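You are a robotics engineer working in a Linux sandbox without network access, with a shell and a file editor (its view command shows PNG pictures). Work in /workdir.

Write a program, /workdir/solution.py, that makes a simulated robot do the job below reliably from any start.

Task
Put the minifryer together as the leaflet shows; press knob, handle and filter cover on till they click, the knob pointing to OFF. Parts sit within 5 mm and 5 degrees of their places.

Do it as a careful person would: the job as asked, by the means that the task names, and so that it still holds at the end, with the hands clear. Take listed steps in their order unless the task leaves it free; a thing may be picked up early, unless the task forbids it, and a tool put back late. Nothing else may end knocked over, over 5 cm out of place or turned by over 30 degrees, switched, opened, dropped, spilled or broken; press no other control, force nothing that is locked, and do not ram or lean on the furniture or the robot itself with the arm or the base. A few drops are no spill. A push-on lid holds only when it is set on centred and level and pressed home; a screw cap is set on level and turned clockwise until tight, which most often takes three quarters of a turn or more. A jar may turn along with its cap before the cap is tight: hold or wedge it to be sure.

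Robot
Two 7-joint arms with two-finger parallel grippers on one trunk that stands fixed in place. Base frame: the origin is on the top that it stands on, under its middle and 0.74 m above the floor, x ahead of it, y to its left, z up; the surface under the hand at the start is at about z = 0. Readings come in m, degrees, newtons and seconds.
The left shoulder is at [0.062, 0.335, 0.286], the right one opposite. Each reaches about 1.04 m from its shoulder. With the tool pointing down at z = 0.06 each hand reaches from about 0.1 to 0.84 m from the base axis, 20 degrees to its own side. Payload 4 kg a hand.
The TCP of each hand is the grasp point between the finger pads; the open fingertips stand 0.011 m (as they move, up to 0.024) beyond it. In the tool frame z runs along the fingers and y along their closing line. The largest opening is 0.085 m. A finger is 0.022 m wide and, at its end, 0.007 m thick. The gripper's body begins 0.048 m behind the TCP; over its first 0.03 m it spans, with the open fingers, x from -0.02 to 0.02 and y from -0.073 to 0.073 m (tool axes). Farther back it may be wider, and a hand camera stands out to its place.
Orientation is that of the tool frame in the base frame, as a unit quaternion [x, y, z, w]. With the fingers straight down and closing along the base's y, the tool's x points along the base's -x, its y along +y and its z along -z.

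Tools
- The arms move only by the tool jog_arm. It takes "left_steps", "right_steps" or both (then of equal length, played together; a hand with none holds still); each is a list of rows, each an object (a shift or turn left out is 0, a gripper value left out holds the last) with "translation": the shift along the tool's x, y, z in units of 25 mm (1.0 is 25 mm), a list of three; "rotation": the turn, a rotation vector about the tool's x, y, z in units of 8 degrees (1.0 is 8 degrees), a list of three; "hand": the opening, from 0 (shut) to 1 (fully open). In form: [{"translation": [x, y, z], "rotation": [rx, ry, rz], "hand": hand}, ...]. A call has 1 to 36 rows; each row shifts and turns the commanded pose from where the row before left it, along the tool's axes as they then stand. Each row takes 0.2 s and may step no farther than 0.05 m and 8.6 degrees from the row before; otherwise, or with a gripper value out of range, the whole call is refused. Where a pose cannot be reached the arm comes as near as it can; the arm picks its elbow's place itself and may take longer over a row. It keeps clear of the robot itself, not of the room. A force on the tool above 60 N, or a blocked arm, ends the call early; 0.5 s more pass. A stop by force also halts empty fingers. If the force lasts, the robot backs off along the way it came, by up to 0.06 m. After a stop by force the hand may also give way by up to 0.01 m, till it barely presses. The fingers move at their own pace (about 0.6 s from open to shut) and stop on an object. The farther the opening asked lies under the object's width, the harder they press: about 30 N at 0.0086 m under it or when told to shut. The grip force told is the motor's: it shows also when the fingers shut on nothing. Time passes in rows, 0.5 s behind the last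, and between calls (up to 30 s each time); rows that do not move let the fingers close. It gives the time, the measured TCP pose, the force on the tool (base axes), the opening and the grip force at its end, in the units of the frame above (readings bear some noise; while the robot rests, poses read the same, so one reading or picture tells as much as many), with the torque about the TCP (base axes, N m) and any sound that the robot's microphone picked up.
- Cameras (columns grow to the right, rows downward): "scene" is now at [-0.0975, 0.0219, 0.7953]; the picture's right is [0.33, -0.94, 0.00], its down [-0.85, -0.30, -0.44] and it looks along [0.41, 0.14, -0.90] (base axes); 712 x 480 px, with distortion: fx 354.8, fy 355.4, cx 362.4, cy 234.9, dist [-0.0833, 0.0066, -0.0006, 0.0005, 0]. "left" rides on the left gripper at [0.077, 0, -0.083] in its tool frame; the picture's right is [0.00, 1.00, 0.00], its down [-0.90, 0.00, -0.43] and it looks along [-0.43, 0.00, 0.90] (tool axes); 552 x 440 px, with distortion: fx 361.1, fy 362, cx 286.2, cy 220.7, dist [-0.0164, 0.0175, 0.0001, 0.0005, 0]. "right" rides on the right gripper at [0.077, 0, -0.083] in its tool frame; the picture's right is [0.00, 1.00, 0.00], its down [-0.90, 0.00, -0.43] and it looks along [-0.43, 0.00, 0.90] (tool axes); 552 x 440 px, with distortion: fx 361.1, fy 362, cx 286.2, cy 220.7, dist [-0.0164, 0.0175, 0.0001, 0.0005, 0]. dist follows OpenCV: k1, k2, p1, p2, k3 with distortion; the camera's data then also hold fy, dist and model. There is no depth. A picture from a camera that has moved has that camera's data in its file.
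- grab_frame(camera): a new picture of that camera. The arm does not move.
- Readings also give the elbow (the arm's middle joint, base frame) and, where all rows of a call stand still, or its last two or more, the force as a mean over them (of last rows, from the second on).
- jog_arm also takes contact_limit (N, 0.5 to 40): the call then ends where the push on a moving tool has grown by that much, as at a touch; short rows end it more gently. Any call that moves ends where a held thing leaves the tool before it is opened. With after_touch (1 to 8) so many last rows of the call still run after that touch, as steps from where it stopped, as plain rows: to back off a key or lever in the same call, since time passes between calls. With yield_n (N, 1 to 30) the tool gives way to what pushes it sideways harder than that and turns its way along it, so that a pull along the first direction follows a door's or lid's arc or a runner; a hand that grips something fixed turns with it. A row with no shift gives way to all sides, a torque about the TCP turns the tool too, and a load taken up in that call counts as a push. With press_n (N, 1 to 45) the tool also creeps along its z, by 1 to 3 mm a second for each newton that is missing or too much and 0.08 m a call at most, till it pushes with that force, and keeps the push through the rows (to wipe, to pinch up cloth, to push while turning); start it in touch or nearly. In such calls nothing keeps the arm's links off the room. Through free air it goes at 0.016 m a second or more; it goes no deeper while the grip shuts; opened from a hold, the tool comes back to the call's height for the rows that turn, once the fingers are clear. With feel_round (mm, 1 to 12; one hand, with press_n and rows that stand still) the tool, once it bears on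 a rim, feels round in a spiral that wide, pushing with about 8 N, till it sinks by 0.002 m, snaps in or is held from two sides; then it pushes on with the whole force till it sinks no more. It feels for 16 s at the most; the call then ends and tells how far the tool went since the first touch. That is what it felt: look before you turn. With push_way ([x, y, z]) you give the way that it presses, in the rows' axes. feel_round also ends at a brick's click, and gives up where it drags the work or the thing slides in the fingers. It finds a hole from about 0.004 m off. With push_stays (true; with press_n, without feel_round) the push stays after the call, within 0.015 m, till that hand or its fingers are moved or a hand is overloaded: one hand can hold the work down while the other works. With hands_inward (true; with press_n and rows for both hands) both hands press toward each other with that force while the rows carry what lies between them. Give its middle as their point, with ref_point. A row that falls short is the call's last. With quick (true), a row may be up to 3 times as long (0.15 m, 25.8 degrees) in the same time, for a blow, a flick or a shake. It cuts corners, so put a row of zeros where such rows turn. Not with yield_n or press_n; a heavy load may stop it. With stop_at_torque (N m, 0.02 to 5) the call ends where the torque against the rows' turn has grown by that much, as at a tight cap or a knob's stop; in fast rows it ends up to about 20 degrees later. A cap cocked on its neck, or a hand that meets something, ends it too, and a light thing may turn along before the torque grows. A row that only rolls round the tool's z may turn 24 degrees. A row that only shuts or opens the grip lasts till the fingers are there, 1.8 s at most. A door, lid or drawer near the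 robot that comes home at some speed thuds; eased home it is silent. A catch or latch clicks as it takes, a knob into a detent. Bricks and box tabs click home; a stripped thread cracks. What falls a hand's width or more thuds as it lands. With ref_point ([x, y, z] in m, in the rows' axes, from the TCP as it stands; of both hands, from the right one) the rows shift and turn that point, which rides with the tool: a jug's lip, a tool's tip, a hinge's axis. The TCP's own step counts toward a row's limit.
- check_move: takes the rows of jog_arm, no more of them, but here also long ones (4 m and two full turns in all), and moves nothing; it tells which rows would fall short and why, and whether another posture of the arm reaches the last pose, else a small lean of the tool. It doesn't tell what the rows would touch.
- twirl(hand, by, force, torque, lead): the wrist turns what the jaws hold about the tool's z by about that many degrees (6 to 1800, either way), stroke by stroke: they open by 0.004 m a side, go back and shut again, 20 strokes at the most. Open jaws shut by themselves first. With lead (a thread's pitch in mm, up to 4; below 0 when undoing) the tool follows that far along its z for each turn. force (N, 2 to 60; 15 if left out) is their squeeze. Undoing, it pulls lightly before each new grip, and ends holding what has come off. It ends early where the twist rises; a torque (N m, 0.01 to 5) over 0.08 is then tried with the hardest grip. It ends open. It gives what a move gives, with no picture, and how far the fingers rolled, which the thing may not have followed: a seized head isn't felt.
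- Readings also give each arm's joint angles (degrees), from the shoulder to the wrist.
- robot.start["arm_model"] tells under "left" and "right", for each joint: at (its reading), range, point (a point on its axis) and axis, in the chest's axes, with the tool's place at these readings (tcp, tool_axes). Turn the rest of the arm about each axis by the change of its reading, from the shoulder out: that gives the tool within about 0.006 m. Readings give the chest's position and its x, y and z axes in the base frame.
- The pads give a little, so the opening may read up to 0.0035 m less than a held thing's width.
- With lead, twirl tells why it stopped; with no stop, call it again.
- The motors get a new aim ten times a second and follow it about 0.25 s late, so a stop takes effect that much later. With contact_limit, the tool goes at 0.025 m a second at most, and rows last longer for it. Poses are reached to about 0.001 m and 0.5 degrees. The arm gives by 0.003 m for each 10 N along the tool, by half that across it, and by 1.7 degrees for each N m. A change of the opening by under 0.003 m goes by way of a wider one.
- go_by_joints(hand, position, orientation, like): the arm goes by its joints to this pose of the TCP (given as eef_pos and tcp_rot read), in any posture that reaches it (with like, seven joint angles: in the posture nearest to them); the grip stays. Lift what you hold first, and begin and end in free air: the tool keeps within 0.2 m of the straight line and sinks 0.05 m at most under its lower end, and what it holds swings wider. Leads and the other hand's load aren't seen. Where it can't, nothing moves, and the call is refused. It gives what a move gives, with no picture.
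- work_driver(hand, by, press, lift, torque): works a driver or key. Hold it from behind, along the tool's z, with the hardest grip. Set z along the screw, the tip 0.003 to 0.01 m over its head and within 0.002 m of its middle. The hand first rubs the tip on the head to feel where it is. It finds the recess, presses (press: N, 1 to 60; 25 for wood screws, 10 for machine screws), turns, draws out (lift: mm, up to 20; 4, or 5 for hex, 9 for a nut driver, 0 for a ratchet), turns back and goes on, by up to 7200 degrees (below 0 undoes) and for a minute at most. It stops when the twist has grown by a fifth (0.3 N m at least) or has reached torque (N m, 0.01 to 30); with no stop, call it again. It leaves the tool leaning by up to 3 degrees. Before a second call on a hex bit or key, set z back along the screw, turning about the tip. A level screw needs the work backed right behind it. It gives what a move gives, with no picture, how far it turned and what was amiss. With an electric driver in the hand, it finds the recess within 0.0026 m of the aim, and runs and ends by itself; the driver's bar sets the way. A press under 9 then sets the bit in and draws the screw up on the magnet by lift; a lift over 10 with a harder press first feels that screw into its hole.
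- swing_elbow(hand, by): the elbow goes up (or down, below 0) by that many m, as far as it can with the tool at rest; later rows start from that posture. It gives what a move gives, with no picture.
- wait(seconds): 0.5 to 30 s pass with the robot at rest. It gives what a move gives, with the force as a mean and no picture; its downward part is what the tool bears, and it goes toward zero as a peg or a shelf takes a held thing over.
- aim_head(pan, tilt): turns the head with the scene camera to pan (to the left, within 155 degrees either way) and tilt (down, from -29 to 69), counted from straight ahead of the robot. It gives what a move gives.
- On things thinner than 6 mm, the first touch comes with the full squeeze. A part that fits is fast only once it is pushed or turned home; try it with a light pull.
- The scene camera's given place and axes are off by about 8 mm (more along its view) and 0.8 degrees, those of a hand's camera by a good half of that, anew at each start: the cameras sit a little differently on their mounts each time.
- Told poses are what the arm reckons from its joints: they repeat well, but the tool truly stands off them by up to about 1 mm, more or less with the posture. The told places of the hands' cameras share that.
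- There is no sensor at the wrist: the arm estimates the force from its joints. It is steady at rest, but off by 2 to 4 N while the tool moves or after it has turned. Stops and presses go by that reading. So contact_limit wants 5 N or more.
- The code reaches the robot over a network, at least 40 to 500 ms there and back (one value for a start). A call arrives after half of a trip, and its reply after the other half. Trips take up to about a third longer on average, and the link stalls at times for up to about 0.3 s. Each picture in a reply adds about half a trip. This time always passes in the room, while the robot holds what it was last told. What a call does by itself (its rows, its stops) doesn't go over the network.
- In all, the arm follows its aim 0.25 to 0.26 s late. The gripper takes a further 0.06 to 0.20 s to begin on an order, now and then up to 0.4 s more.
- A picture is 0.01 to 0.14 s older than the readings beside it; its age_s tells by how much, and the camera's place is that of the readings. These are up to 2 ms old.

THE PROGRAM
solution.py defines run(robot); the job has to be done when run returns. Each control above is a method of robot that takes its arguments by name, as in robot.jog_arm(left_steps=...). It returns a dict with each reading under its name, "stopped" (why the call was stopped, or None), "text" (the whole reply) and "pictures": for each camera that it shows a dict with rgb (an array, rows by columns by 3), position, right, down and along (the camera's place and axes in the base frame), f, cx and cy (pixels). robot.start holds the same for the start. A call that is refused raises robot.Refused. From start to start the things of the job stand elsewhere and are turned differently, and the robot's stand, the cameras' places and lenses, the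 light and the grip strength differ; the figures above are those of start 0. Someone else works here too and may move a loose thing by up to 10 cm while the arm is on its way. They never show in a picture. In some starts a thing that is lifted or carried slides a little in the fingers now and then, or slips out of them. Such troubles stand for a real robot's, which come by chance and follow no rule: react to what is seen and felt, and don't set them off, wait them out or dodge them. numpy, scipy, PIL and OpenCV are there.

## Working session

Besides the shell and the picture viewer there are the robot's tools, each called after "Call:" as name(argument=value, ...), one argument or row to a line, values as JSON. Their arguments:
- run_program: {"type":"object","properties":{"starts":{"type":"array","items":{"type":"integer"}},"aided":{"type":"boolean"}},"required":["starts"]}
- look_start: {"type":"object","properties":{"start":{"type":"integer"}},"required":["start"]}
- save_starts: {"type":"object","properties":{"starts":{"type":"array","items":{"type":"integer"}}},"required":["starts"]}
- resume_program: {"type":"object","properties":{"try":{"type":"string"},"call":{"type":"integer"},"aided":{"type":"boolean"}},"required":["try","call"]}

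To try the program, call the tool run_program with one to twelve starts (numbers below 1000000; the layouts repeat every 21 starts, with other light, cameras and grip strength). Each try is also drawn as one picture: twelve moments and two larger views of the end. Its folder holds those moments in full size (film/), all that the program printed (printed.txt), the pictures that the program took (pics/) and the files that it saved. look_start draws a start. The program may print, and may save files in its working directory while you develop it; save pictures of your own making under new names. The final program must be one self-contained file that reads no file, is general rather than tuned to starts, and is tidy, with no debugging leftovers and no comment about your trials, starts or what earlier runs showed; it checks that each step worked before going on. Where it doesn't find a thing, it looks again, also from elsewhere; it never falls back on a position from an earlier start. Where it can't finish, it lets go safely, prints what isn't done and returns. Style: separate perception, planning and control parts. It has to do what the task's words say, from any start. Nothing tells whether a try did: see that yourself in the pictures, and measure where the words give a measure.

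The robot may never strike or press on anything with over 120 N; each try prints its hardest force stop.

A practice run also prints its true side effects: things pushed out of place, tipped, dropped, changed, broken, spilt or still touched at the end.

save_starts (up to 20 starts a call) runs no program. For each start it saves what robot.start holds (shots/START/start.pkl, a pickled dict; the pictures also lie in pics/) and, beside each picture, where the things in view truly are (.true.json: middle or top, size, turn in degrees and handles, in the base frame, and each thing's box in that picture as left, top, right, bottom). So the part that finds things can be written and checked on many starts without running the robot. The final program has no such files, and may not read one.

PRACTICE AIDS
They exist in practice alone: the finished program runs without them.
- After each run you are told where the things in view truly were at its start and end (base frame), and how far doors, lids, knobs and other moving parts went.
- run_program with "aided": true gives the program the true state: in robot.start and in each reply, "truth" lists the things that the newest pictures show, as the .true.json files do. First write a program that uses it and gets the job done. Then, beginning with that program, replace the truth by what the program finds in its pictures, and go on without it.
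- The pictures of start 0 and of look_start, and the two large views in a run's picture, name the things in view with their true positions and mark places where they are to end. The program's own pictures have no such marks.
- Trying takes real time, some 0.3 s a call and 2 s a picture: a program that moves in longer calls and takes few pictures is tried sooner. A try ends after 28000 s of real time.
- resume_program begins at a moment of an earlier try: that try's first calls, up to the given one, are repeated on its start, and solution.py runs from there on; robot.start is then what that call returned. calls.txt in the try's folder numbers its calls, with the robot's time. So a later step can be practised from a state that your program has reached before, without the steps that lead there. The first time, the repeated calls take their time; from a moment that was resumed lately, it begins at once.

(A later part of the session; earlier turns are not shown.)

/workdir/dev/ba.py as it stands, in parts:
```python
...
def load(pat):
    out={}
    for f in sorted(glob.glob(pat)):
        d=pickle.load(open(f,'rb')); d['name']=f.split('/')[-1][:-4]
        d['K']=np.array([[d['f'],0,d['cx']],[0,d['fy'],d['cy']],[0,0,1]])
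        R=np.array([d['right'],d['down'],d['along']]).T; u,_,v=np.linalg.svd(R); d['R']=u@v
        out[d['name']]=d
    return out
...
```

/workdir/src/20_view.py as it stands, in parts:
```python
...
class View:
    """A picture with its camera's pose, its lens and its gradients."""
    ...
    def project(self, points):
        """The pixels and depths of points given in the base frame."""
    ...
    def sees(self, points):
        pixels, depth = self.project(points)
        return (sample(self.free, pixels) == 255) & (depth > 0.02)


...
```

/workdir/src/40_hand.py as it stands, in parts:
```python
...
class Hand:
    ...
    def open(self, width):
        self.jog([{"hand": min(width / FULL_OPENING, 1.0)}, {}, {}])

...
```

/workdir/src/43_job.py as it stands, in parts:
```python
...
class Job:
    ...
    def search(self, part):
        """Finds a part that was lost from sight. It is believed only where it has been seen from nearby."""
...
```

View /workdir/runs/026_start94/film.png

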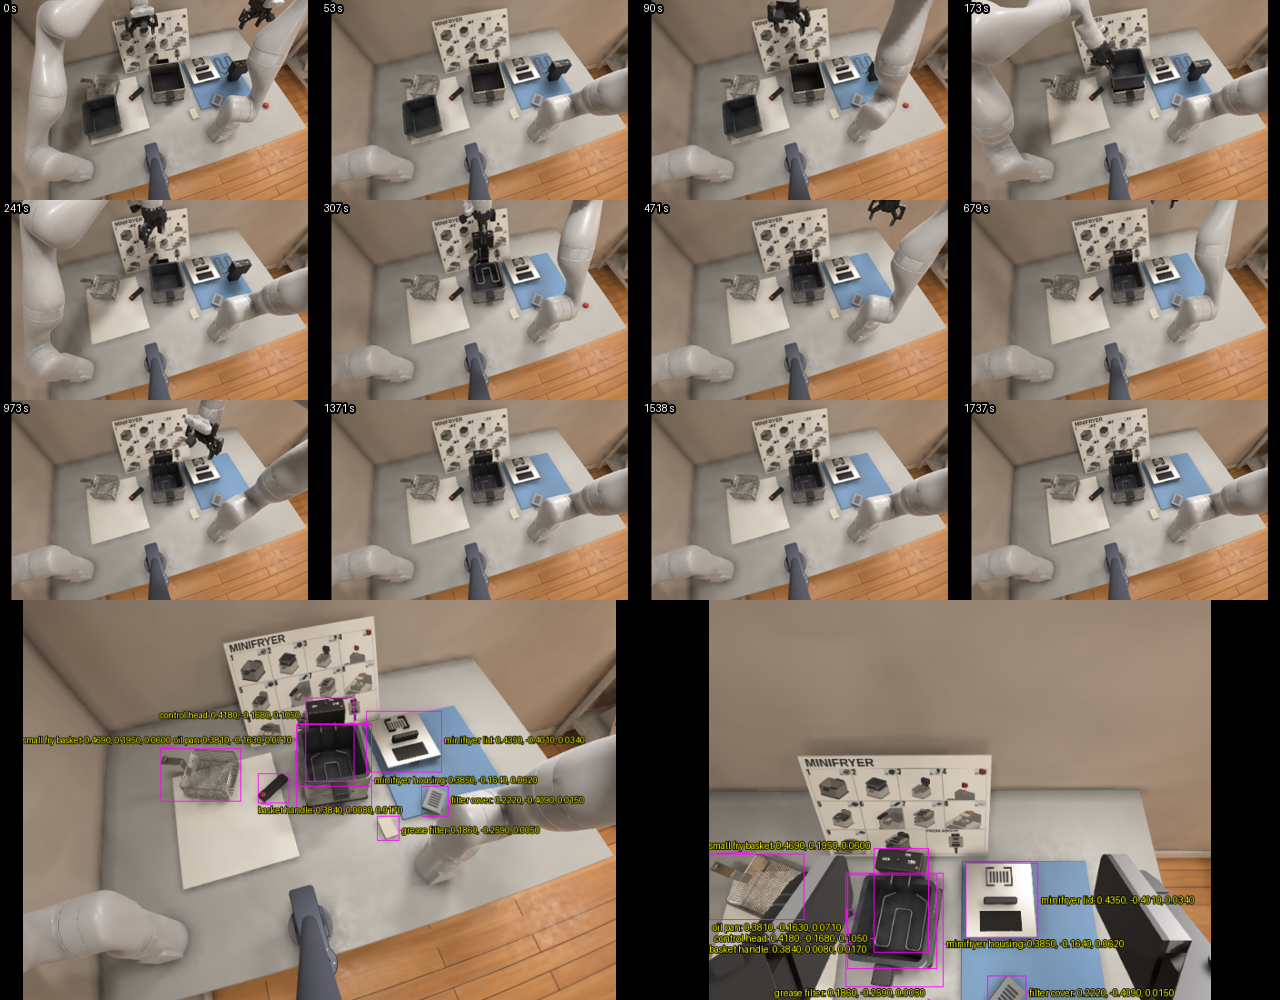

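```bash
cd /workdir/dev && cat > slips.py <<'E'
import glob,re,pickle,sys,numpy as np
N={'pan':'oil pan','control head':'control head','basket':'small fry basket','lid':'minifryer lid','filter':'grease filter','knob':'heat knob','handle':'basket handle','filter cover':'filter cover'}
for d in sorted(sum((glob.glob('/workdir/runs/'+g) for g in sys.argv[1:]),[])):
    try: L=open(d+'/log.txt').read().splitlines()
    except OSError: continue
    part=None;n=0
    for l in L:
        m=re.search(r'PLAN (.*?) (left|right|RIGHTING|None)',l)
        if m: part=m[1]
        m=re.search(r' v(\d+) ',l)
        if m: n=int(m[1]); held='held' in l or 'fryer' in l
        m=re.search(r"\{'hand': 0\} z (\S+)",l)
        if m: z0=float(m[1])
        if 'STOP' in l and 'held thing left' in l and part:
            z=float(re.search(r' z (\S+)',l)[1])
            def tr(ns):
                for k in ns:
                    try: T=pickle.load(open(d+'/v/%03d.pkl'%k,'rb'))['truth']
                    except OSError: return
                    for t in T or []:
                        if t['name']==N[part]: return t
            a,b=tr(range(n,0,-1)),tr(range(n+1,n+14))
            print(d[14:],part,'carry' if held else 'lift','h %.0f'%(z-z0),b and a and 'moved %.0f mm z %.0f tilt %d'%(1e3*np.hypot(*np.subtract(a['centre'],b['centre'])[:2]),1e3*b['centre'][2],b['tilt']))
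E
python slips.py '01[89]_*' '02[2-6]_*'; cd ..; grep -vE "accept" runs/026_start92/log.txt | grep -vE "hand': (85|[1-9][0-9])" | awk '/PLAN lid/,/PLAN filter/' | cut -c1-175
```

```text
018_start64 handle carry h 212 moved 45 mm z 15 tilt 8
019_start68 pan lift h 182 moved 23 mm z 58 tilt 5
019_start68 knob carry h 205 moved 151 mm z 11 tilt 180
019_start70 pan lift h 134 moved 94 mm z 55 tilt 3
019_start70 pan lift h 221 moved 122 mm z 50 tilt 0
019_start71 filter cover carry h 215 moved 208 mm z 15 tilt 0
022_start86 knob carry h 351 moved 372 mm z 16 tilt 157
022_start86 filter cover lift h 246 moved 51 mm z 7 tilt 0
022_start89 filter lift h 177 moved 0 mm z 13 tilt 0
026_start85 filter lift h 89 moved 4 mm z 10 tilt 10
026_start86 knob lift h 62 moved 1 mm z 19 tilt 0
026_start86 basket lift h 176 moved 4 mm z 60 tilt 0
026_start86 basket lift h 155 moved 70 mm z 60 tilt 0
026_start87 pan lift h 74 moved 5 mm z 57 tilt 4
026_start87 knob lift h 93 moved 1 mm z 19 tilt 0
026_start88 filter cover lift h 149 moved 1 mm z 15 tilt 0
026_start89 basket lift h 103 moved 45 mm z 60 tilt 0
026_start93 handle lift h 60 moved 1 mm z 15 tilt 7
026_start93 handle lift h 176 moved 78 mm z 17 tilt 0
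026_start93 handle lift h 65 moved 6 mm z 17 tilt 0
026_start93 filter carry h 214 moved 97 mm z 10 tilt 9
026_start94 knob carry h 205 moved 444 mm z -728 tilt 130
 728.9 PLAN lid left grip 5 lean 0 cost 0.1 seat
 742.7   v81 track lid True 0.96/1.0 (-0.0 -0.1 -0.1 | -0.0 -0.2 0.0) err(1.0 -0.0 -0.4 yaw 0.1 tilt 0.1/0)
 749.3   v82 track lid True 0.87/0.9 (-0.3 0.0 0.4 | -0.2 0.0 -0.0) err(1.1 0.2 0.0 yaw 0.1 tilt 0.2/0)
 754.4     #344 l jog_arm {'contact_limit': 8} z 63.5 w 27.5 F [-0.7, 1.4, -0.8] G 0.0  
 755.7   v83 track lid True 0.89/0.6 (-0.3 0.2 0.5 | 0.2 0.2 0.0) err(1.2 0.5 0.5 yaw 0.1 tilt 0.1/0)
 757.7     #347 l jog_arm {'hand': 0} z 64.0 w 16.1 F [-1.7, 2.3, -1.1] G 38.0  
 764.2   v84 held lid 0.84/0.6 0.84/0.6 (-0.3 0.8 -0.1 | 0.2 0.1 0.1) w 16.1 err(0.5 0.2 0.3 yaw -0.2 tilt 0.2/0)
 769.4   v85 held lid 0.85/0.7 0.86/0.7 (-0.1 -0.1 -2.5 | -0.2 0.0 -0.1) w 16.1 err(0.5 -0.1 0.6 yaw 0.2 tilt 0.0/0)
 769.4   v85 track_fryer housing True 0.61/0.0 (0.0 0.0 0.0 | 0.0 0.0 0.0) err(-0.3 -1.5 0.6 yaw 0.3 tilt 0.6/0)
 773.7   v86 held lid 0.86/0.7 0.86/0.7 (0.1 -0.0 -0.1 | 0.0 -0.1 -0.0) w 16.1 err(0.8 0.3 0.1 yaw 0.2 tilt 0.0/0)
 773.7   v86 track_fryer housing True 0.79/0.0 (0.0 0.0 0.0 | 0.0 0.0 0.0) err(-0.3 -1.5 0.6 yaw 0.3 tilt 0.6/0)
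 776.9   v87 held lid 0.86/0.7 0.86/0.7 (0.0 -0.0 -0.1 | -0.0 -0.0 -0.0) w 16.1 err(0.9 0.2 0.7 yaw 0.2 tilt 0.0/0)
 776.9   v87 track_fryer housing True 0.78/0.0 (0.0 0.0 0.0 | 0.0 0.0 0.0) err(-0.3 -1.5 0.6 yaw 0.3 tilt 0.6/0)
 780.9     #361 l jog_arm {'contact_limit': 8} z 174.2 w 16.1 F [0.2, -3.6, -2.7] G 37.5  STOP stopped in row 7 (left hand): the force on the tool changed by as much as was as
 797.6   v90 track_fryer housing True 0.72/1.0 0.72/1.0 (-0.4 0.7 0.2 | 0.0 0.1 -0.1) err(0.4 -1.1 0.8 yaw 0.2 tilt 0.5/0)
 797.6   v90 track_seated lid True 0.90/2.9 0.90/2.9 0.90/2.9 (0.3 -0.5 -0.8 | -0.2 -0.2 0.2) err(0.9 -0.4 0.1 yaw 0.3 tilt 0.6/1)
 797.6   v90 track_fryer housing True 0.72/1.0 0.72/1.0 (-0.2 0.0 0.0 | 0.0 0.1 0.0) err(0.4 -1.0 0.8 yaw 0.3 tilt 0.4/0)
 797.6   v90 track_seated lid True 0.90/2.9 0.90/2.9 0.90/2.9 (-0.0 0.0 0.0 | 0.0 -0.0 0.0) err(0.9 -0.4 0.1 yaw 0.3 tilt 0.6/1)
 797.6 DONE lid (-0.3 -1.1 0.3 | -0.6 -0.1 0.0) TRUE(1 -2 1 yaw 0 tilt 1)
 797.6 PLAN filter right grip 7 lean 20 cost 2.8 seat
```

```bash
cd /workdir; grep -vE "accept" runs/026_start92/log.txt | grep -vE "hand': (85)" | awk '/PLAN filter right/,/END/' | cut -c1-165 | grep -v "track_fryer.*/0\.[01] " | sed -n '7,60p'
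```

```text
 826.2     #386 r jog_arm {'hand': 0} z 33.4 w 57.2 F [1.4, -3.1, 0.1] G 37.8  
 832.7   v94 held filter 0.83/1.0 0.82/1.0 (0.2 -0.9 0.6 | -0.4 -0.0 0.3) w 57.2 err(1.2 0.7 -0.8 yaw -0.1 tilt 3.6/1)
 837.2   v95 held filter 0.75/1.0 0.76/1.0 (-0.1 -0.1 0.0 | -0.2 -0.0 -0.1) w 57.2 err(1.0 0.6 -1.7 yaw -0.1 tilt 0.0/4)
 837.2   v95 track_fryer housing True 0.82/0.6 0.82/0.6 (-1.1 -0.2 -0.8 | -0.1 0.1 -0.1) err(0.1 0.0 -0.0 yaw 0.2 tilt 0.4/0)
 837.2   v95 track lid True 0.83/0.5 (-0.1 0.0 -0.0 | 0.1 0.1 0.0) err(0.7 0.6 -0.7 yaw 0.2 tilt 0.6/1)
 841.2   v96 held filter 0.81/1.0 0.86/1.0 (0.0 -0.1 0.3 | -2.7 0.9 0.3) w 57.2 err(0.6 0.4 -0.4 yaw -0.2 tilt 2.9/4)
 841.2   v96 track_fryer housing True 0.80/0.5 0.80/0.5 (0.3 0.6 -0.3 | 0.1 -0.1 0.0) err(0.6 -0.1 -0.3 yaw 0.2 tilt 0.4/0)
 841.2   v96 track lid True 0.79/0.3 (-0.1 0.2 -0.1 | 0.2 0.1 -0.1) err(1.1 0.6 -1.1 yaw 0.1 tilt 0.3/1)
 844.8   v97 held filter 0.81/1.0 0.59/1.0 (0.0 -0.0 0.0 | -0.3 0.1 0.0) w 57.2 err(0.2 0.8 -1.0 yaw -0.1 tilt 0.0/1)
 844.8   v97 track_fryer housing True 0.71/0.5 0.71/0.5 (0.2 -0.1 -0.2 | 0.1 -0.1 0.0) err(0.4 -0.2 -0.5 yaw 0.2 tilt 0.5/0)
 844.8   v97 track lid True 0.74/0.2 (-0.0 -0.2 0.1 | -0.1 -0.1 0.0) err(0.7 0.6 -1.2 yaw 0.2 tilt 0.3/1)
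 848.8     #400 r jog_arm {'contact_limit': 8} z 171.6 w 57.2 F [0.1, -0.5, 1.2] G 37.3  STOP stopped in row 6 (right hand): the force on the tool changed by as much
 850.5     #401 r jog_arm {'hand': 69} z 172.0 w 69.5 F [-0.8, -0.3, -0.4] G 0.0  
 866.0   v100 track_fryer housing True 0.57/2.2 0.54/2.2 (-0.2 -1.1 1.0 | -0.4 0.3 0.2) err(-0.2 -0.3 0.5 yaw 0.4 tilt 0.4/0)
 866.0   v100 track lid True 0.77/1.9 (4.6 -0.4 -0.1 | -0.1 -0.3 0.1) err(0.6 0.6 -0.3 yaw 0.4 tilt 0.8/1)
 866.0   v100 track_seated filter True 0.84/2.2 0.84/2.2 0.84/2.2 (-5.2 1.0 -6.5 | -0.2 0.2 0.5) err(0.9 1.0 -0.8 yaw 0.5 tilt 0.0/1)
 866.0   v100 track_fryer housing True 0.74/2.2 0.74/2.2 (-0.2 0.2 -0.1 | 0.0 0.0 -0.0) err(-0.1 -0.2 0.3 yaw 0.4 tilt 0.4/0)
 866.0   v100 track lid True 0.79/2.0 (0.1 -0.1 0.1 | -0.0 -0.1 0.0) err(0.6 0.6 -0.3 yaw 0.4 tilt 0.8/1)
 866.0   v100 track_seated filter True 0.84/2.2 0.83/2.2 0.83/2.2 (0.0 0.0 -0.0 | -0.0 -0.0 0.0) err(0.9 1.0 -0.8 yaw 0.5 tilt 0.0/1)
 866.0 DONE filter (4.2 -1.3 -0.6 | -0.0 -0.0 0.1) TRUE(5 -3 1 yaw 0 tilt 1)
 866.0 PLAN filter cover left grip 16 lean 0 cost 0.1 seat
 883.4   v101 track filter cover True 0.88/1.0 (0.3 -1.1 -0.6 | -0.4 0.1 -0.3) err(0.4 0.2 -1.5 yaw -0.6 tilt 0.4/0)
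 886.4     #418 l jog_arm {'hand': 84} z 250.2 w 85.0 F [-0.2, -0.9, 0.8] G 0.0  
 889.8   v102 track filter cover True 0.94/1.0 (0.2 0.1 0.6 | 0.4 -0.1 0.2) err(0.3 0.0 -0.9 yaw -0.4 tilt 0.1/0)
 894.9     #422 l jog_arm {'contact_limit': 8} z 27.2 w 85.0 F [1.7, -1.4, 0.6] G 0.1  
 896.2   v103 track filter cover True 0.94/1.0 (-0.0 -0.1 0.2 | -0.1 0.1 -0.0) err(0.3 0.1 -0.7 yaw -0.4 tilt 0.2/0)
 898.6     #425 l jog_arm {'hand': 0} z 27.1 w 72.4 F [0.3, -0.6, 0.5] G 37.7  
 905.0   v104 held filter cover 0.91/1.0 0.91/1.0 (0.7 -0.0 -0.0 | -0.1 -0.2 0.1) w 72.4 err(-0.5 -0.1 -0.5 yaw 0.5 tilt 0.0/0)
 912.0   v105 held filter cover 0.87/1.0 0.87/1.0 (0.1 -0.0 0.1 | -0.2 -0.4 0.0) w 72.4 err(-0.5 -0.4 -0.6 yaw -0.4 tilt 0.0/0)
 912.0   v105 track_fryer housing True 0.80/0.6 0.80/0.6 (1.0 0.3 0.4 | 0.3 -0.1 -0.1) err(-0.0 -1.1 0.8 yaw 0.3 tilt 0.2/0)
 912.0   v105 track lid True 0.72/0.3 (-0.1 -0.0 0.4 | 0.1 -0.0 -0.0) err(0.2 -0.2 0.5 yaw 0.3 tilt 0.5/1)
 915.9   v106 held filter cover 0.89/1.0 0.89/1.0 (-0.1 0.1 -0.1 | 0.3 0.3 -0.0) w 72.4 err(0.3 0.1 -0.4 yaw 0.1 tilt 0.0/0)
 915.9   v106 track_fryer housing True 0.77/0.6 0.77/0.6 (-0.1 -0.2 0.1 | -0.0 -0.1 0.0) err(-0.2 -0.9 0.9 yaw 0.3 tilt 0.3/0)
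 915.9   v106 track lid True 0.69/0.3 (0.1 -0.4 0.0 | -0.1 0.2 0.1) err(-0.3 0.0 0.7 yaw 0.4 tilt 0.6/1)
 919.3   v107 held filter cover 0.90/1.0 0.90/1.0 (-0.0 -0.1 -0.0 | 0.1 0.1 0.0) w 72.4 err(0.2 0.5 -0.4 yaw -0.4 tilt 0.0/0)
 919.3   v107 track_fryer housing True 0.83/0.4 0.83/0.4 (-0.1 0.3 -0.3 | 0.1 -0.1 -0.0) err(0.0 -0.7 0.5 yaw 0.3 tilt 0.4/0)
 919.3   v107 track lid True 0.78/0.1 (0.0 -0.1 -0.0 | -0.0 -0.0 0.1) err(-0.2 0.2 0.3 yaw 0.5 tilt 0.5/1)
 923.3     #439 l jog_arm {'contact_limit': 8} z 159.6 w 72.4 F [-0.1, 0.2, 2.1] G 37.3 HEARD snap STOP stopped in row 6 (left hand): the force on the tool changed b
 924.9     #440 l jog_arm {'hand': 84} z 159.4 w 84.5 F [-1.0, 2.2, 0.2] G 0.0  
 939.1   v110 track_fryer housing True 0.78/2.2 0.78/2.2 (0.4 -0.1 0.0 | 0.0 -0.0 -0.0) err(-0.0 -1.1 0.6 yaw 0.3 tilt 0.4/0)
 939.1   v110 track lid True 0.81/1.4 (-0.1 0.4 0.5 | 0.0 -0.0 0.0) err(0.1 -0.0 0.8 yaw 0.5 tilt 0.5/1)
 939.1   v110 track_seated filter cover True 0.92/2.6 0.92/2.6 0.92/2.6 (0.3 -0.0 -0.1 | 0.4 -0.1 -0.1) err(-0.5 -0.2 -0.2 yaw -0.5 tilt 0.0/1)
 939.1   v110 track_fryer housing True 0.78/2.2 0.78/2.2 (0.1 -0.0 -0.1 | -0.0 -0.0 0.0) err(-0.1 -1.2 0.5 yaw 0.3 tilt 0.4/0)
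 939.1   v110 track lid True 0.81/1.4 (-0.0 0.0 0.1 | 0.0 0.0 -0.0) err(0.1 -0.0 0.9 yaw 0.5 tilt 0.5/1)
 939.1   v110 track_seated filter cover True 0.92/2.6 0.92/2.6 0.92/2.6 (-0.0 0.0 0.0 | -0.0 0.0 0.0) err(-0.5 -0.2 -0.2 yaw -0.5 tilt 0.0/1)
 939.1 DONE filter cover (3.9 -2.1 -0.2 | 0.0 -0.0 0.3) TRUE(5 -2 1 yaw 1 tilt 1)
 944.2 END real 1104 s pan TRUE(4 -1 -0 yaw 0 tilt 0) control head TRUE(1 1 0 yaw 0 tilt 1) knob TRUE(0 -1 2 yaw 0 tilt 1) basket TRUE(1 -1 -1 yaw 1 tilt 0) handle T
```

```bash
cd /workdir; for r in 023_start84 026_start93; do grep -vE "accept|track_fryer" runs/$r/log.txt | grep -vE "hand': (85|[1-9][0-9])" | awk '/v13 track/,/SETBACK/' | cut -c1-140; echo; done; grep -vE "accept" runs/026_start86/log.txt | awk '/v13 track/,/SETBACK/' | cut -c1-140
```

```text
 140.8   v13 track pan True 0.68/0.3 (1.2 0.1 -0.7 | 0.1 -0.2 0.1) err(-1.2 0.5 -0.6 yaw -0.4 tilt 0.3/0)
 142.5     #45 l jog_arm {'hand': 0} z 102.1 w 10.9 F [0.5, -0.2, -1.2] G 34.4  
 147.8   v14 held pan 0.57/0.3 0.57/0.3 0.59/0.3 (-6.7 -0.5 2.8 | -0.2 2.7 -0.2) w 10.9 err(4.4 1.3 0.5 yaw -0.5 tilt 4.2/1)
 154.4   v15 held pan 0.52/0.2 0.53/0.3 (0.3 -0.5 0.3 | -0.2 -0.2 -0.2) w 10.9 err(0.2 4.2 1.4 yaw -0.5 tilt 0.3/3)
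 157.3   v16 held pan 0.54/0.3 0.55/0.3 0.53/0.3 (-2.0 -3.3 -5.9 | -1.3 2.2 -0.8) w 10.9 err(-1.7 4.9 -4.3 yaw -0.8 tilt 2.4/3)
 160.1   v17 held pan 0.52/0.3 0.52/0.3 (-0.4 -0.0 -0.3 | 0.0 0.2 -0.0) w 10.9 err(-1.4 5.1 -5.5 yaw -1.0 tilt 0.0/5)
 165.5     #59 l jog_arm {'contact_limit': 8} z 158.8 w 10.5 F [-1.0, 2.4, 0.0] G 34.6  STOP stopped in row 18 (left hand): the force on the
 169.0   v18 held pan 0.53/0.3 0.54/0.3 (-0.7 1.9 -0.7 | 0.7 0.5 0.6) w 10.9 err(1.0 5.4 -7.5 yaw 0.2 tilt 0.1/6)
 171.3   v19 held pan 0.56/0.3 0.56/0.3 (-0.4 0.1 -0.4 | 0.0 0.2 0.0) w 10.9 err(1.2 5.0 -7.7 yaw 0.2 tilt 0.0/6)
 174.0   v20 held pan 0.57/0.3 0.54/0.3 (0.9 0.0 0.8 | -0.1 -0.5 -0.1) w 10.9 err(1.5 4.6 -7.0 yaw -0.4 tilt 0.0/6)
 179.5     #70 l jog_arm {'contact_limit': 8} z 157.3 w 10.5 F [1.0, 1.2, -1.2] G 34.7  STOP stopped in row 18 (left hand): the force on the
 183.8     #71 l jog_arm {'press_n': 10, 'feel_round': 4} z 141.6 w 10.5 F [0.2, 1.1, -1.9] G 34.8  STOP stopped in row 8 (left hand): it sa
 187.2   v21 held pan 0.60/0.3 0.56/0.3 (-0.0 1.2 -0.1 | 0.7 0.1 0.3) w 10.9 err(0.6 3.1 -8.3 yaw 0.4 tilt 7.0/13)
 189.9   v22 held pan 0.58/0.3 0.53/0.3 (-0.2 -0.2 -0.2 | -0.1 0.1 -0.1) w 10.9 err(0.9 4.5 -8.5 yaw -0.0 tilt 0.0/6)
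 192.6   v23 held pan 0.60/0.3 0.53/0.3 (0.0 0.1 0.0 | 0.0 -0.0 0.0) w 10.9 err(0.4 5.1 -8.5 yaw -0.0 tilt 0.0/6)
 198.0     #82 l jog_arm {'contact_limit': 8} z 159.4 w 10.5 F [1.1, -1.1, -1.5] G 34.7  STOP stopped in row 18 (left hand): the force on th
 202.9     #83 l jog_arm {'press_n': 10, 'feel_round': 4} z 142.1 w 10.5 F [-0.6, -0.1, -1.5] G 34.7  STOP stopped in row 8 (left hand): it 
 205.3 SETBACK the pan would not go home

 140.2   v13 track pan True 0.79/0.2 (-0.3 -2.4 -0.1 | -1.2 0.2 0.4) err(-0.4 -0.9 -0.3 yaw 0.5 tilt 1.5/0)
 142.0     #45 l jog_arm {'hand': 0} z 102.1 w 10.8 F [1.4, -0.4, 0.4] G 42.8  
 147.4   v14 held pan 0.57/0.2 0.75/0.2 (-2.9 -3.2 -2.6 | -1.6 1.0 0.4) w 10.8 err(-2.3 1.3 1.6 yaw 0.3 tilt 2.0/3)
 155.0   v15 held pan 0.42/0.3 0.37/0.4 0.46/0.3 (-2.7 1.9 -4.2 | 0.8 0.9 -0.3) w 10.8 err(-0.8 11.3 15.4 yaw 0.9 tilt 1.0/11)
 158.2   v16 held pan 0.52/0.3 0.49/0.3 (-0.1 -0.2 0.2 | 0.0 0.1 0.1) w 10.8 err(-0.5 11.2 15.6 yaw 0.6 tilt 0.0/12)
 161.2   v17 held pan 0.50/0.3 0.49/0.3 0.49/0.3 (-0.5 -0.2 0.4 | -0.1 0.3 0.0) w 10.8 err(-1.2 11.5 16.1 yaw 0.1 tilt 0.1/12)
 164.5     #59 l jog_arm {'contact_limit': 8} z 224.5 w 10.8 F [-0.8, -1.8, -2.8] G 43.1  STOP stopped in row 4 (left hand): the force on th
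 166.8   v18 held pan 0.50/0.3 0.51/0.2 (0.3 0.0 -0.2 | -0.0 -0.2 -0.1) w 10.8 err(-1.1 11.1 15.8 yaw -0.0 tilt 0.0/13)
 169.4   v19 held pan 0.48/0.4 0.46/0.4 0.45/0.4 (-0.1 0.3 0.1 | 0.1 0.1 0.0) w 10.8 err(-0.3 11.0 16.1 yaw -0.0 tilt 0.0/12)
 172.7   v20 held pan 0.52/0.3 0.53/0.3 (-0.1 -0.4 0.1 | -0.2 0.1 0.0) w 10.8 err(-0.5 11.2 16.1 yaw 0.0 tilt 0.0/13)
 175.5     #70 l jog_arm {'contact_limit': 8} z 224.6 w 10.8 F [-1.6, 0.2, -2.9] G 42.6  STOP stopped in row 4 (left hand): the force on the
 192.7     #71 l jog_arm {'press_n': 10, 'feel_round': 4} z 224.6 w 10.8 F [2.5, -3.0, 1.8] G 42.8  
 195.1   v21 held pan 0.41/0.4 0.39/0.4 0.48/0.3 (-0.1 -0.6 0.2 | -0.3 0.1 0.1) w 10.8 err(0.3 11.2 15.0 yaw -0.0 tilt 0.0/12)
 197.8   v22 held pan 0.39/0.4 0.44/0.4 0.39/0.4 (-0.5 -1.1 0.4 | -0.5 0.3 0.2) w 10.8 err(-0.4 11.1 15.7 yaw 0.2 tilt 0.4/12)
 201.0   v23 held pan 0.50/0.3 0.54/0.3 0.53/0.3 (1.0 0.1 -0.8 | 0.0 -0.6 -0.0) w 10.8 err(-0.8 10.7 14.6 yaw 0.7 tilt 0.0/13)
 204.2     #82 l jog_arm {'contact_limit': 8} z 224.9 w 10.8 F [0.0, -0.1, -3.6] G 43.0  STOP stopped in row 4 (left hand): the force on the
 221.4     #83 l jog_arm {'press_n': 10, 'feel_round': 4} z 223.0 w 10.8 F [-1.9, 6.7, 5.5] G 42.9  
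 223.5 SETBACK the pan would not go home

 143.0   v13 track pan True 0.79/0.4 (0.4 -1.6 -0.8 | -0.5 0.0 -0.3) err(-1.2 0.1 -0.2 yaw 0.1 tilt 0.3/0)
 144.9     #45 l jog_arm {'hand': 0} z 102.9 w 10.8 F [2.6, 1.6, -1.2] G 32.2  
 150.5   v14 held pan 0.34/0.5 0.34/0.5 0.34/0.5 (-4.8 -26.1 -9.0 | -12.0 2.8 -6.3) w 10.0 err(-21.5 -14.5 34.3 yaw -5.5 tilt 12.5/27)
 158.8   v15 held pan 0.46/0.5 0.35/0.6 0.37/0.5 (9.8 20.5 -7.7 | 8.5 -2.4 4.0) w 10.0 err(-5.6 -30.1 25.1 yaw -7.0 tilt 8.9/25)
 158.8   v15 track_fryer housing False 0.23/0.4 0.21/0.4 0.18/0.4 (0.0 0.0 0.0 | 0.0 0.0 0.0) err(0.6 -0.1 0.8 yaw -0.1 tilt 0.4/0)
 158.8 SETBACK the fryer is not where it was
```

```bash
cd /workdir; grep -h find_fallen runs/026_start94/log.txt | awk '{print $2,$5,$7,$8,$9,$10,$11,$12}' | cut -c1-60 | awk 'NR<=24' | paste - - ; for f in runs/02[356]_start*/log.txt; do case $f in *start94*) continue;; esac; grep -h find_fallen $f | sed -E 's/.*find_fallen //; s/ at .* tilt / t/' | awk '{printf "%s %s %s; ", $1,$2,$3}'; done
```

```text
v42 0.71/0.7 [ 0.346 -0.434 0.027] tilt 103	v44 0.77/1.1 [ 0.345 -0.436 0.025] tilt 103
v46 0.62/1.0 [ 0.347 -0.47 0.032] tilt 112	v48 0.61/0.8 [ 0.346 -0.365 0.032] tilt 110
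v50 0.71/1.4 [ 0.345 -0.366 0.027] tilt 112	v52 0.74/0.9 [ 0.346 -0.471 0.028] tilt 108
v54 0.69/1.0 [ 0.362 -0.468 0.03 ] tilt	v56 0.69/0.7 [ 0.346 -0.381 0.027] tilt 108
v58 0.76/1.1 [ 0.345 -0.434 0.026] tilt 108	v60 0.77/0.6 [ 0.365 -0.373 0.019] tilt 57
v62 0.75/0.7 [ 0.507 -0.337 0.028] tilt 138	v64 0.84/0.7 [ 0.343 -0.448 0.022] tilt 111
v74 0.67/2.3 [ 0.347 -0.47 0.022] tilt 92	v76 0.52/0.7 [ 0.349 -0.471 0.028] tilt 95
v86 0.62/0.9 [ 0.365 -0.361 0.031] tilt 140	v88 0.60/1.9 [ 0.328 -0.816 0.008] tilt 36
v90 0.26/1.8 [ 0.364 -0.36 0.055] tilt 78	v100 0.72/0.5 [ 0.363 -0.396 0.01 ] tilt
v102 0.42/0.9 [ 0.365 -0.357 0.029] tilt 139	v112 0.52/2.7 [ 0.499 -0.423 0.033] tilt 169
v114 0.73/0.5 [ 0.363 -0.468 0.03 ] tilt	v116 0.83/0.7 [ 0.343 -0.363 0.021] tilt 107
v118 0.86/0.8 [ 0.343 -0.37 0.021] tilt 108	v128 0.75/1.5 [ 0.347 -0.355 0.021] tilt 91
pan 0.89/2.0 t0; control head 0.67/1.0; control head 0.65/2.7; knob 0.77/1.9 t164; knob 0.77/2.0 t3; handle 0.89/2.0 t9; filter cover 0.85/2.0; knob 0.68/1.9 t165; knob 0.81/2.0 t1; handle 0.85/1.8 t8; filter cover 0.72/2.0; filter cover 0.92/2.0; filter 0.68/1.9 t10; pan 0.90/1.9 t0; pan 0.79/2.0 t0; knob 0.77/2.0 t3; basket 0.59/2.0 t0; basket 0.65/2.0 t1; pan 0.91/2.0 t4; knob 0.78/2.0 t1; handle 0.84/2.0 t5; filter cover 0.87/1.9; knob 0.75/2.0 t2; basket 0.63/1.9 t0; handle 0.91/2.0 t1; handle 0.93/2.0 t3; handle 0.94/2.0 t1; pan 0.83/1.9 t0; handle 0.93/2.0 t7; handle 0.93/1.6 t0; handle 0.85/2.0 t1; handle 0.88/2.0 t2; filter 0.74/0.5 t6; filter 0.68/2.4 t9; filter 0.83/0.9 t9; filter 0.78/3.7 t4; 
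```

```bash
cd /workdir; cat src/20_view.py src/21_fit.py; sed -n 1,60p src/10_shape.py
```

```text
# ======================================================================
# Perception
# ======================================================================

# Rows: brightness, redness and blueness from red, green and blue.
CHANNELS = np.float32([[0.3, 0.5, 0.2], [0.8, -0.6, -0.2], [-0.4, -0.2, 0.6]])
BLOOM = 0.7  # how much the bright side of a blurred edge spills over the dark one


class View:
    """A picture with its camera's pose, its lens and its gradients."""

    def __init__(self, picture, hand, opening):
        self.rgb = np.ascontiguousarray(picture["rgb"], np.uint8)
        self.hand, self.opening = hand, opening
        self.focal = np.array([picture["f"], picture.get("fy", picture["f"])])
        self.centre = np.array([picture["cx"], picture["cy"]])
        self.distortion = np.array(picture.get("dist", np.zeros(5)), float)
        axes = np.array([picture["right"], picture["down"], picture["along"]]).T
        self.told = pose(Rotation.from_matrix(axes).as_matrix(), picture["position"])
        self.tool = self.told @ inverse(CAMERA_MOUNT)
        self.colours = cv2.GaussianBlur(self.rgb.astype(np.float32) @ CHANNELS.T, (0, 0), 0.7)
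        self.slopes = [cv2.Scharr(self.colours, -1, *order, scale=1 / 32) for order in ((1, 0), (0, 1))]
        self.grain = max(0.25, float(np.median(np.abs(self.slopes[0][..., 0]))))
        self.correct(np.eye(4))

    def correct(self, mount_error):
        """Takes the camera's true seat into account and masks out the hand's own fingers."""
        self.pose = self.told @ mount_error
        fingers = self.silhouette(gripper_boxes(self.opening)[:FINGER_BOXES], self.tool)
        self.free = cv2.erode(255 - fingers, np.ones((7, 7), np.uint8), borderValue=0)

    def unmasked(self):
        """This view with nothing masked out, and the fingers as a (shape, pose) pair that may hide things."""
        view, fingers = copy(self), Shape(0)
        view.free = cv2.erode(np.full_like(self.free, 255), np.ones((7, 7), np.uint8), borderValue=0)
        for corners in gripper_boxes(self.opening + 3 * MM)[:FINGER_BOXES]:
            fingers.box(*corners.T / MM)
        return view, (fingers, self.tool)

    def silhouette(self, boxes, frame):
        mask = np.zeros(self.rgb.shape[:2], np.uint8)
        for pixels, depth in zip(*self.project(apply(frame, box_corners(boxes)))):
            if depth.min() > 0.005:
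                cv2.fillConvexPoly(mask, cv2.convexHull(np.round(pixels).astype(np.int32)), 255)
        return mask

    @cached_property
    def edges(self):
        """The pixels on edges, their rays, the rays one pixel on along each edge, and their qualities."""
        strongest = np.argmax(self.slopes[0] ** 2 + self.slopes[1] ** 2, axis=2)[..., None]
        dx, dy = (np.take_along_axis(slope, strongest, axis=2)[..., 0] for slope in self.slopes)
        floor = 2 * self.grain + 0.01 * self.colours[..., 0]
        rows, columns = np.nonzero(cv2.Canny(*(np.int16(100 * d / floor) for d in (dx, dy)), 60, 120, L2gradient=True))
        pixels, along = np.c_[columns, rows], np.c_[dy[rows, columns], -dx[rows, columns]]
        quality = dot(along, along) / (dot(along, along) + floor[rows, columns] ** 2)
        return pixels, self.rays(pixels), self.rays(pixels + unit(along)), quality

    def project(self, points):
        """The pixels and depths of points given in the base frame."""
        local = (points - self.pose[:3, 3]) @ self.pose[:3, :3]
        flat = local[..., :2] / np.maximum(local[..., 2:], 1e-3)
        x, y = flat[..., 0], flat[..., 1]
        k1, k2, p1, p2, _ = self.distortion
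        r2 = np.minimum(x * x + y * y, 2.0)
        radial = 1 + k1 * r2 + k2 * r2 * r2
        near = r2 < 2.0
        bent = np.stack([x * radial + near * (2 * p1 * x * y + p2 * (r2 + 2 * x * x)),
                         y * radial + near * (2 * p2 * x * y + p1 * (r2 + 2 * y * y))], axis=-1)
        return bent * self.focal + self.centre, local[..., 2]

    def rays(self, pixels):
        """The directions of pixels in the camera's frame."""
        lens = np.array([[self.focal[0], 0, self.centre[0]], [0, self.focal[1], self.centre[1]], [0, 0, 1]])
        flat = cv2.undistortPoints(np.array(pixels, float).reshape(-1, 1, 2), lens, self.distortion)[:, 0]
        return np.c_[flat, np.ones(len(flat))]

    def sees(self, points):
        pixels, depth = self.project(points)
        return (sample(self.free, pixels) == 255) & (depth > 0.02)


def sample(image, pixels):
    """The image's values at an array of pixels; zero outside it."""
    grid = np.clip(pixels, -9, 30000).astype(np.float32)
    if grid.size == 0:
        return np.zeros(pixels.shape[:-1] + image.shape[2:], image.dtype)
    values = cv2.remap(image, grid if grid.ndim == 3 else grid[None], None, cv2.INTER_LINEAR)
    return values.reshape(pixels.shape[:-1] + image.shape[2:])


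class Trace:
    """The edges that a shape at a given pose should show in one view.

    others lists the (shape, pose) pairs that may hide it.
    """

    def __init__(self, view, shape, frame, others=()):
        self.view = view
        eye = apply(inverse(frame), view.pose[:3, 3])
        points, outward, look, shows = shape.contours(eye)
        index = np.flatnonzero(shows)
        hidden = rays_blocked(eye, points[index], shape.boxes) & shape.opaque
        hidden &= shape.edges["owner"][index, None] != np.arange(len(shape.boxes))
        index = index[~hidden.any(axis=1)]
        self.unhidden = len(index)
        index = index[view.sees(apply(frame, points[index]))]
        for other, place in others:
            into = inverse(place) @ frame
            ends = apply(into, eye), apply(into, points[index])
            halo = span(other.halo)[:, None]
            if rays_blocked(*ends, other.bounds[None] + halo).any():
                index = index[~rays_blocked(*ends, other.boxes[other.opaque] + halo).any(axis=1)]
        self.index, self.points, self.look = index, points[index], look[index]
        kind = shape.edges["kind"][index]
        self.glossy = np.where((kind == OUTLINE) & (self.look == DARK), 0.4, 0.0)  # black may outshine its ground
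        self.weight = np.where(kind == WIRE, 0.25, 1.0)  # highlights blur a wire's edges
        self.pixels = view.project(apply(frame, self.points))[0]
        moved = view.project(apply(frame, self.points[:, None] + 1e-5 * np.eye(3)))[0]
        flow = (moved - self.pixels[:, None]) / 1e-5
        along = np.einsum("nij,ni->nj", flow, shape.edges["tangent"][index])
        self.normals = unit(along[:, ::-1] * (1, -1))
        self.normals[dot(np.einsum("nij,ni->nj", flow, outward[index]), self.normals) < 0] *= -1
        push = np.einsum("nij,nj->ni", flow, self.normals)
        self.jacobian = np.c_[push, np.cross(self.points, push)]
        self.slack = np.hypot(0.95, 0.4 * MM * np.linalg.norm(push, axis=1))  # pixels

    def search(self, reach, keep=4):
        """The offsets (pixels) and qualities (0 to 1) of the best matching edges across each sample."""
        offsets = np.arange(-reach - 1, reach + 2, 1.0)
        pixels = self.pixels[:, None] + offsets[:, None] * self.normals[:, None]
        slope_x, slope_y = (sample(slope, pixels) for slope in self.view.slopes)
        nx, ny = self.normals.T[:, :, None, None]
        across, along = slope_x * nx + slope_y * ny, slope_y * nx - slope_x * ny
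        look = self.look[:, None]
        strength = np.choose(look, [np.linalg.norm(across, axis=2), across[..., 0], -across[..., 0],
                                    -across[..., 1], across[..., 1]])
        strength = np.maximum(strength, -self.glossy[:, None] * strength)
        skew = np.choose(look, [np.linalg.norm(along, axis=2)] + 2 * [along[..., 0]] + 2 * [along[..., 1]])
        before, peak, after = strength[:, :-2], strength[:, 1:-1], strength[:, 2:]
        valid = (peak > before) & (peak >= after) & (peak > 2.5 * self.view.grain)
        valid &= (np.abs(skew[:, 1:-1]) < 0.6 * peak) & (sample(self.view.free, pixels[:, 1:-1]) == 255)
        light = sample(self.view.colours, pixels)[..., 0]
        profile = np.log(np.maximum(strength, 0.1))
        bend = np.minimum(np.diff(profile, 2), -0.15)
        profile += BLOOM * np.log(light + 14)
        place = offsets[1:-1] + np.clip(0.5 * (profile[:, :-2] - profile[:, 2:]) / bend, -1.5, 1.5)
        peak = np.where(valid, peak, 0)
        floor = 2 * self.view.grain + 0.01 * light[:, 1:-1]
        quality = peak ** 2 / (peak ** 2 + floor ** 2) * np.sqrt(peak / (peak.max(axis=1, keepdims=True) + 1e-6))
        best = np.argsort(-quality, axis=1)[:, :keep]
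        return np.take_along_axis(place, best, axis=1), np.take_along_axis(quality, best, axis=1)


def match(places, qualities, expected, blur):
    """For each sample, the likeliest edge offset near the expected one, and the trust in it."""
    weights = qualities * np.exp(-0.5 * ((places - expected[:, None]) / blur) ** 2)
    total = weights.sum(axis=1)
    return dot(weights, places) / (total + 1e-9), total / (total + 0.15)


@dataclass
class Fit:
    frame: np.ndarray
    score: float  # the share of the expected edges that were found
    cover: float  # how much of the shape was in sight, counted in whole views

    @property
    def evidence(self):
        return self.score * min(1.0, self.cover / 0.6)


WIDE = ((16, 6.0), (10, 3.0), (5, 1.5), (3, 0.9), (3, 0.7))  # search reach and tolerance, in pixels
CLOSE = WIDE[1:]
FINE = WIDE[2:]


def prior(shifts, turns, about=np.eye(4)):
    """The stiffness that lets a pose be off by so many mm along, and degrees round, the axes of about."""
    axes = about[:3, :3].T
    carry = np.block([[axes, np.cross(about[:3, 3], axes)], [np.zeros((3, 3)), axes]])
    carry /= np.r_[np.multiply(shifts, MM), np.radians(turns)][:, None]
    return carry.T @ carry


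def upright_prior(across, height, tilt, yaw):
    return prior((across, across, height), (tilt, tilt, yaw))


def traces_of(shape, frame, views, others):
    some = apply(frame, shape.edges["point"][::5])
    traces = [Trace(view, shape, frame, others) for view in views if view.sees(some).any()]
    return [trace for trace in traces if len(trace.index)]


def judge(shape, frame, views, others=()):
    found, whole = [], 1
    for trace in traces_of(shape, frame, views, others):
        places, qualities = trace.search(3)
        found.extend((qualities * np.exp(-0.5 * (places / trace.slack[:, None]) ** 2)).max(axis=1))
        whole = max(whole, trace.unhidden)
    return Fit(frame, float(np.sum(found)) / (len(found) + 5), len(found) / whole)


def fit_edges(shape, guess, views, stiffness, others=(), schedule=CLOSE):
    """Moves a shape from the guess till its edges lie on those of the views."""
    frame = guess
    for reach, blur in schedule:
        traces = traces_of(shape, frame, views, others)
        if not traces:
            break
        jacobian = np.concatenate([trace.jacobian for trace in traces])
        weight = np.concatenate([trace.weight for trace in traces]) / max(blur, 1.0) ** 2
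        places, qualities = (np.concatenate(found) for found in zip(*(trace.search(reach) for trace in traces)))
        away, step = step_between(guess, frame), np.zeros(6)
        for tolerance in blur * np.linspace(1.3, 0.9, 6):
            offsets, trust = match(places, qualities, jacobian @ step, tolerance)
            weighted = jacobian.T * trust * weight
            step = np.linalg.solve(weighted @ jacobian + stiffness, weighted @ offsets - stiffness @ away)
        frame = frame @ nudge(step)
    return judge(shape, frame, views, others)


def best_fit(shape, guesses, *arguments):
    fits = (fit_edges(shape, guess, *arguments) for guess in guesses)
    return max(fits, key=lambda fit: fit.evidence, default=Fit(np.eye(4), 0, 0))


# ======================================================================
# Models
# ======================================================================

ANY, DARK, LIGHT, RED, PALE = range(5)  # how the inside of an edge differs from its outside
OUTLINE, CREASE, PAINT, WIRE = range(4)  # why an edge shows


def rounded_rectangle(xs, ys, corner, spacing):
    """Points along a rounded rectangle at z = 0, and their outward normals."""
    centres = np.array([[xs[1] - corner, ys[1] - corner, 0], [xs[0] + corner, ys[1] - corner, 0],
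                        [xs[0] + corner, ys[0] + corner, 0], [xs[1] - corner, ys[0] + corner, 0]])
    points, normals = [], []
    for side in range(4):
        a, b = centres[side], centres[(side + 1) % 4]
        count = round(corner * np.pi / 2 / spacing)
        places = [(a, side + (i + 0.5) / count) for i in range(count)]
        count = round(np.linalg.norm(b - a) / spacing)
        places += [(a + (b - a) * (i + 0.5) / count, side + 1) for i in range(count)]
        for centre, quarters in places:
            normals.append(np.cos(quarters * np.pi / 2) * X + np.sin(quarters * np.pi / 2) * Y)
            points.append(centre + corner * normals[-1])
    return np.array(points), np.array(normals)


class Shape:
    """A rigid thing: samples of the edges that show in pictures, and boxes that fill it.

    An edge is a strip of a cylinder (of radius 0 if it is sharp) between two faces.
    """

    def __init__(self, spacing):
        self.spacing = spacing
        self.edges = {}
        self.boxes = np.zeros((0, 2, 3))
        self.opaque = np.zeros(0, bool)
        self.mesh = np.zeros((0, 3))  # points amid a dense field of edges
        self.halo = 0.0  # how far beyond its boxes it hides or blurs the edges of other things

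    def box(self, xs, ys, zs, opaque=True):
        self.boxes = np.concatenate([self.boxes, [np.sort([xs, ys, zs]).T * MM]])
        self.opaque = np.append(self.opaque, opaque)
        return len(self.boxes) - 1

    def add(self, points, tangent, face_a, face_b, radius, kind, look, owner=-1):
        count = len(points)
        vectors = dict(point=points * MM, tangent=tangent, face_a=face_a, face_b=face_b)
        scalars = dict(radius=radius * MM, kind=kind, look=look, owner=owner)
        new = {key: np.broadcast_to(value, (count, 3)) for key, value in vectors.items()}
        new.update({key: np.full(count, value) for key, value in scalars.items()})
        self.edges = {key: np.concatenate([self.edges.get(key, value[:0]), value]) for key, value in new.items()}

    def line(self, a, b, face_a, face_b, radius, kind, look, owner=-1):
        a, b = np.array(a, float), np.array(b, float)
        count = max(1, round(np.linalg.norm(b - a) / self.spacing))
        points = a + np.outer((np.arange(count) + 0.5) / count, b - a)
        self.add(points, unit(b - a), face_a, face_b, radius, kind, look, owner)

    def ring(self, xs, ys, z, corner, kind, look, radius=0, up=1, out=1, owner=-1):
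        """A level edge round a rounded rectangle; out = -1 makes it the rim of a hole."""
```

```bash
cd /workdir/dev; sed -n 40,80p lib.py | cut -c1-220; cat > tmp.py <<'E'
from lib import *
res=[]
for d in sorted(glob.glob('/workdir/runs/0[12][2369]_start*')):
    ks=[];hs=[];bg=[]
    for f in sorted(glob.glob(d+'/v/0[01]?.pkl'))[:10]:
        D=pickle.load(open(f,'rb'))
        if not D.get('truth'): continue
        v=View(D,D['hand'],D['width']); c=cv2.GaussianBlur(v.rgb.astype('f4'),(0,0),1); h=(c[...,0]-2*c[...,1]+c[...,2])/(c[...,0]+30); h=np.minimum(h,(c[...,0]-c[...,2])/(c[...,0]+30)); m=np.ones(h.shape,bool)
        for t in D['truth']:
            b=t.get('box') or t.get('boxes') 
            if t['name']=='heat knob':
                P=np.array([t['centre']])
                if v.sees(P)[0]:
                    x,y=v.project(P)[0][0].astype(int); ks.append(np.percentile(h[max(y-12,0):y+13,max(x-12,0):x+13],85))
        bg.append(np.percentile(h,99))
    if ks: print(d[14:],'knob %.2f..%.2f bg99 %.2f'%(np.percentile(ks,30),max(ks),max(bg)),end=' | ')
E
python tmp.py 2>&1 | tail -5 | sed 's/_start/:/g'
```

```text
        cv2.putText(im,str(k),(int((k-u[0])*s)+1,10),0,.35,(0,0,255)); cv2.putText(im,str(k),(0,int((v[1]-k)*s)-1),0,.35,(0,0,255))
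    return im
def zoom(view,p,half,s,gam=.7):
    c=view.project(np.array(p))[0]; M=np.array([[-s,0,s*(c[0]+half)],[0,-s,s*(c[1]+half)]])
    return cv2.warpAffine((255*(view.rgb[:,:,::-1]/255)**gam).astype('u1'),M,(int(2*half*s),)*2,flags=cv2.INTER_CUBIC)
PARTS={p.name:p for p in PLAINEST_FIRST}
NAMES={'minifryer housing':(HOUSING,-4.5,62),'oil pan':(PAN,0,50),'control head':(HEAD,76.5,77),'small fry basket':(BASKET,28.5,52),'minifryer lid':(LID,0,26),'grease filter':(FILTER,0,4.5),'heat knob':(KNOB,0,11),'baske
def truth_of(v):
    out={}
    for t in v.d.get('truth') or []:
        if t['name'] in NAMES: p,y,z=NAMES[t['name']]; out[p]=shift(*t['centre'])@turn(Z,t['yaw'])@shift(0,y*MM,-z*MM)
    return out
def state(run,n):
    "scene after picture n was processed"
    d=pickle.load(open(glob.glob('/workdir/runs/%s/v/%03d.state'%(run,n))[0],'rb'))
    S=Scene({'left':np.array([.062,.335,.286]),'right':np.array([.062,-.335,.286])})
    S.places={PARTS[k]:T for k,T in d['places'].items()}; S.mounts=d['mounts']; S.fryer=[PARTS[k] for k in d['fryer']]; S.bounds=d['bounds']
    S.boards=[(board_shape(round(b[0,1,0]*2e3)),f) for b,f in d['boards']]; S.d=d
    return S
def pic(run,n,S=None):
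    v=list(loadv('/workdir/runs/%s/v/%03d.pkl'%(run,n)).values())[0]
    S=S or state(run,max(n,10))
    if v.hand: v.correct(nudge(S.mounts[v.hand]))
    return v
019:66 knob 0.42..0.48 bg99 0.07 | 019:67 knob 0.46..0.50 bg99 0.06 | 019:68 knob 0.49..0.52 bg99 0.06 | 019:69 knob 0.45..0.48 bg99 0.09 | 019:70 knob 0.45..0.48 bg99 0.08 | 019:71 knob 0.44..0.49 bg99 0.09 | 019:73 knob 0.45..0.47 bg99 0.07 | 022:86 knob 0.43..0.48 bg99 0.04 | 022:89 knob 0.46..0.49 bg99 0.05 | 023:83 knob 0.43..0.46 bg99 0.06 | 023:84 knob 0.39..0.51 bg99 0.07 | 026:85 knob 0.41..0.47 bg99 0.04 | 026:86 knob 0.43..0.47 bg99 0.04 | 026:87 knob 0.42..0.51 bg99 0.07 | 026:88 knob 0.42..0.49 bg99 0.09 | 026:89 knob 0.46..0.49 bg99 0.05 | 026:90 knob 0.42..0.48 bg99 0.07 | 026:91 knob 0.46..0.49 bg99 0.07 | 026:92 knob 0.43..0.47 bg99 0.08 | 026:93 knob 0.43..0.51 bg99 0.04 | 026:94 knob 0.45..0.46 bg99 0.06 | 
```

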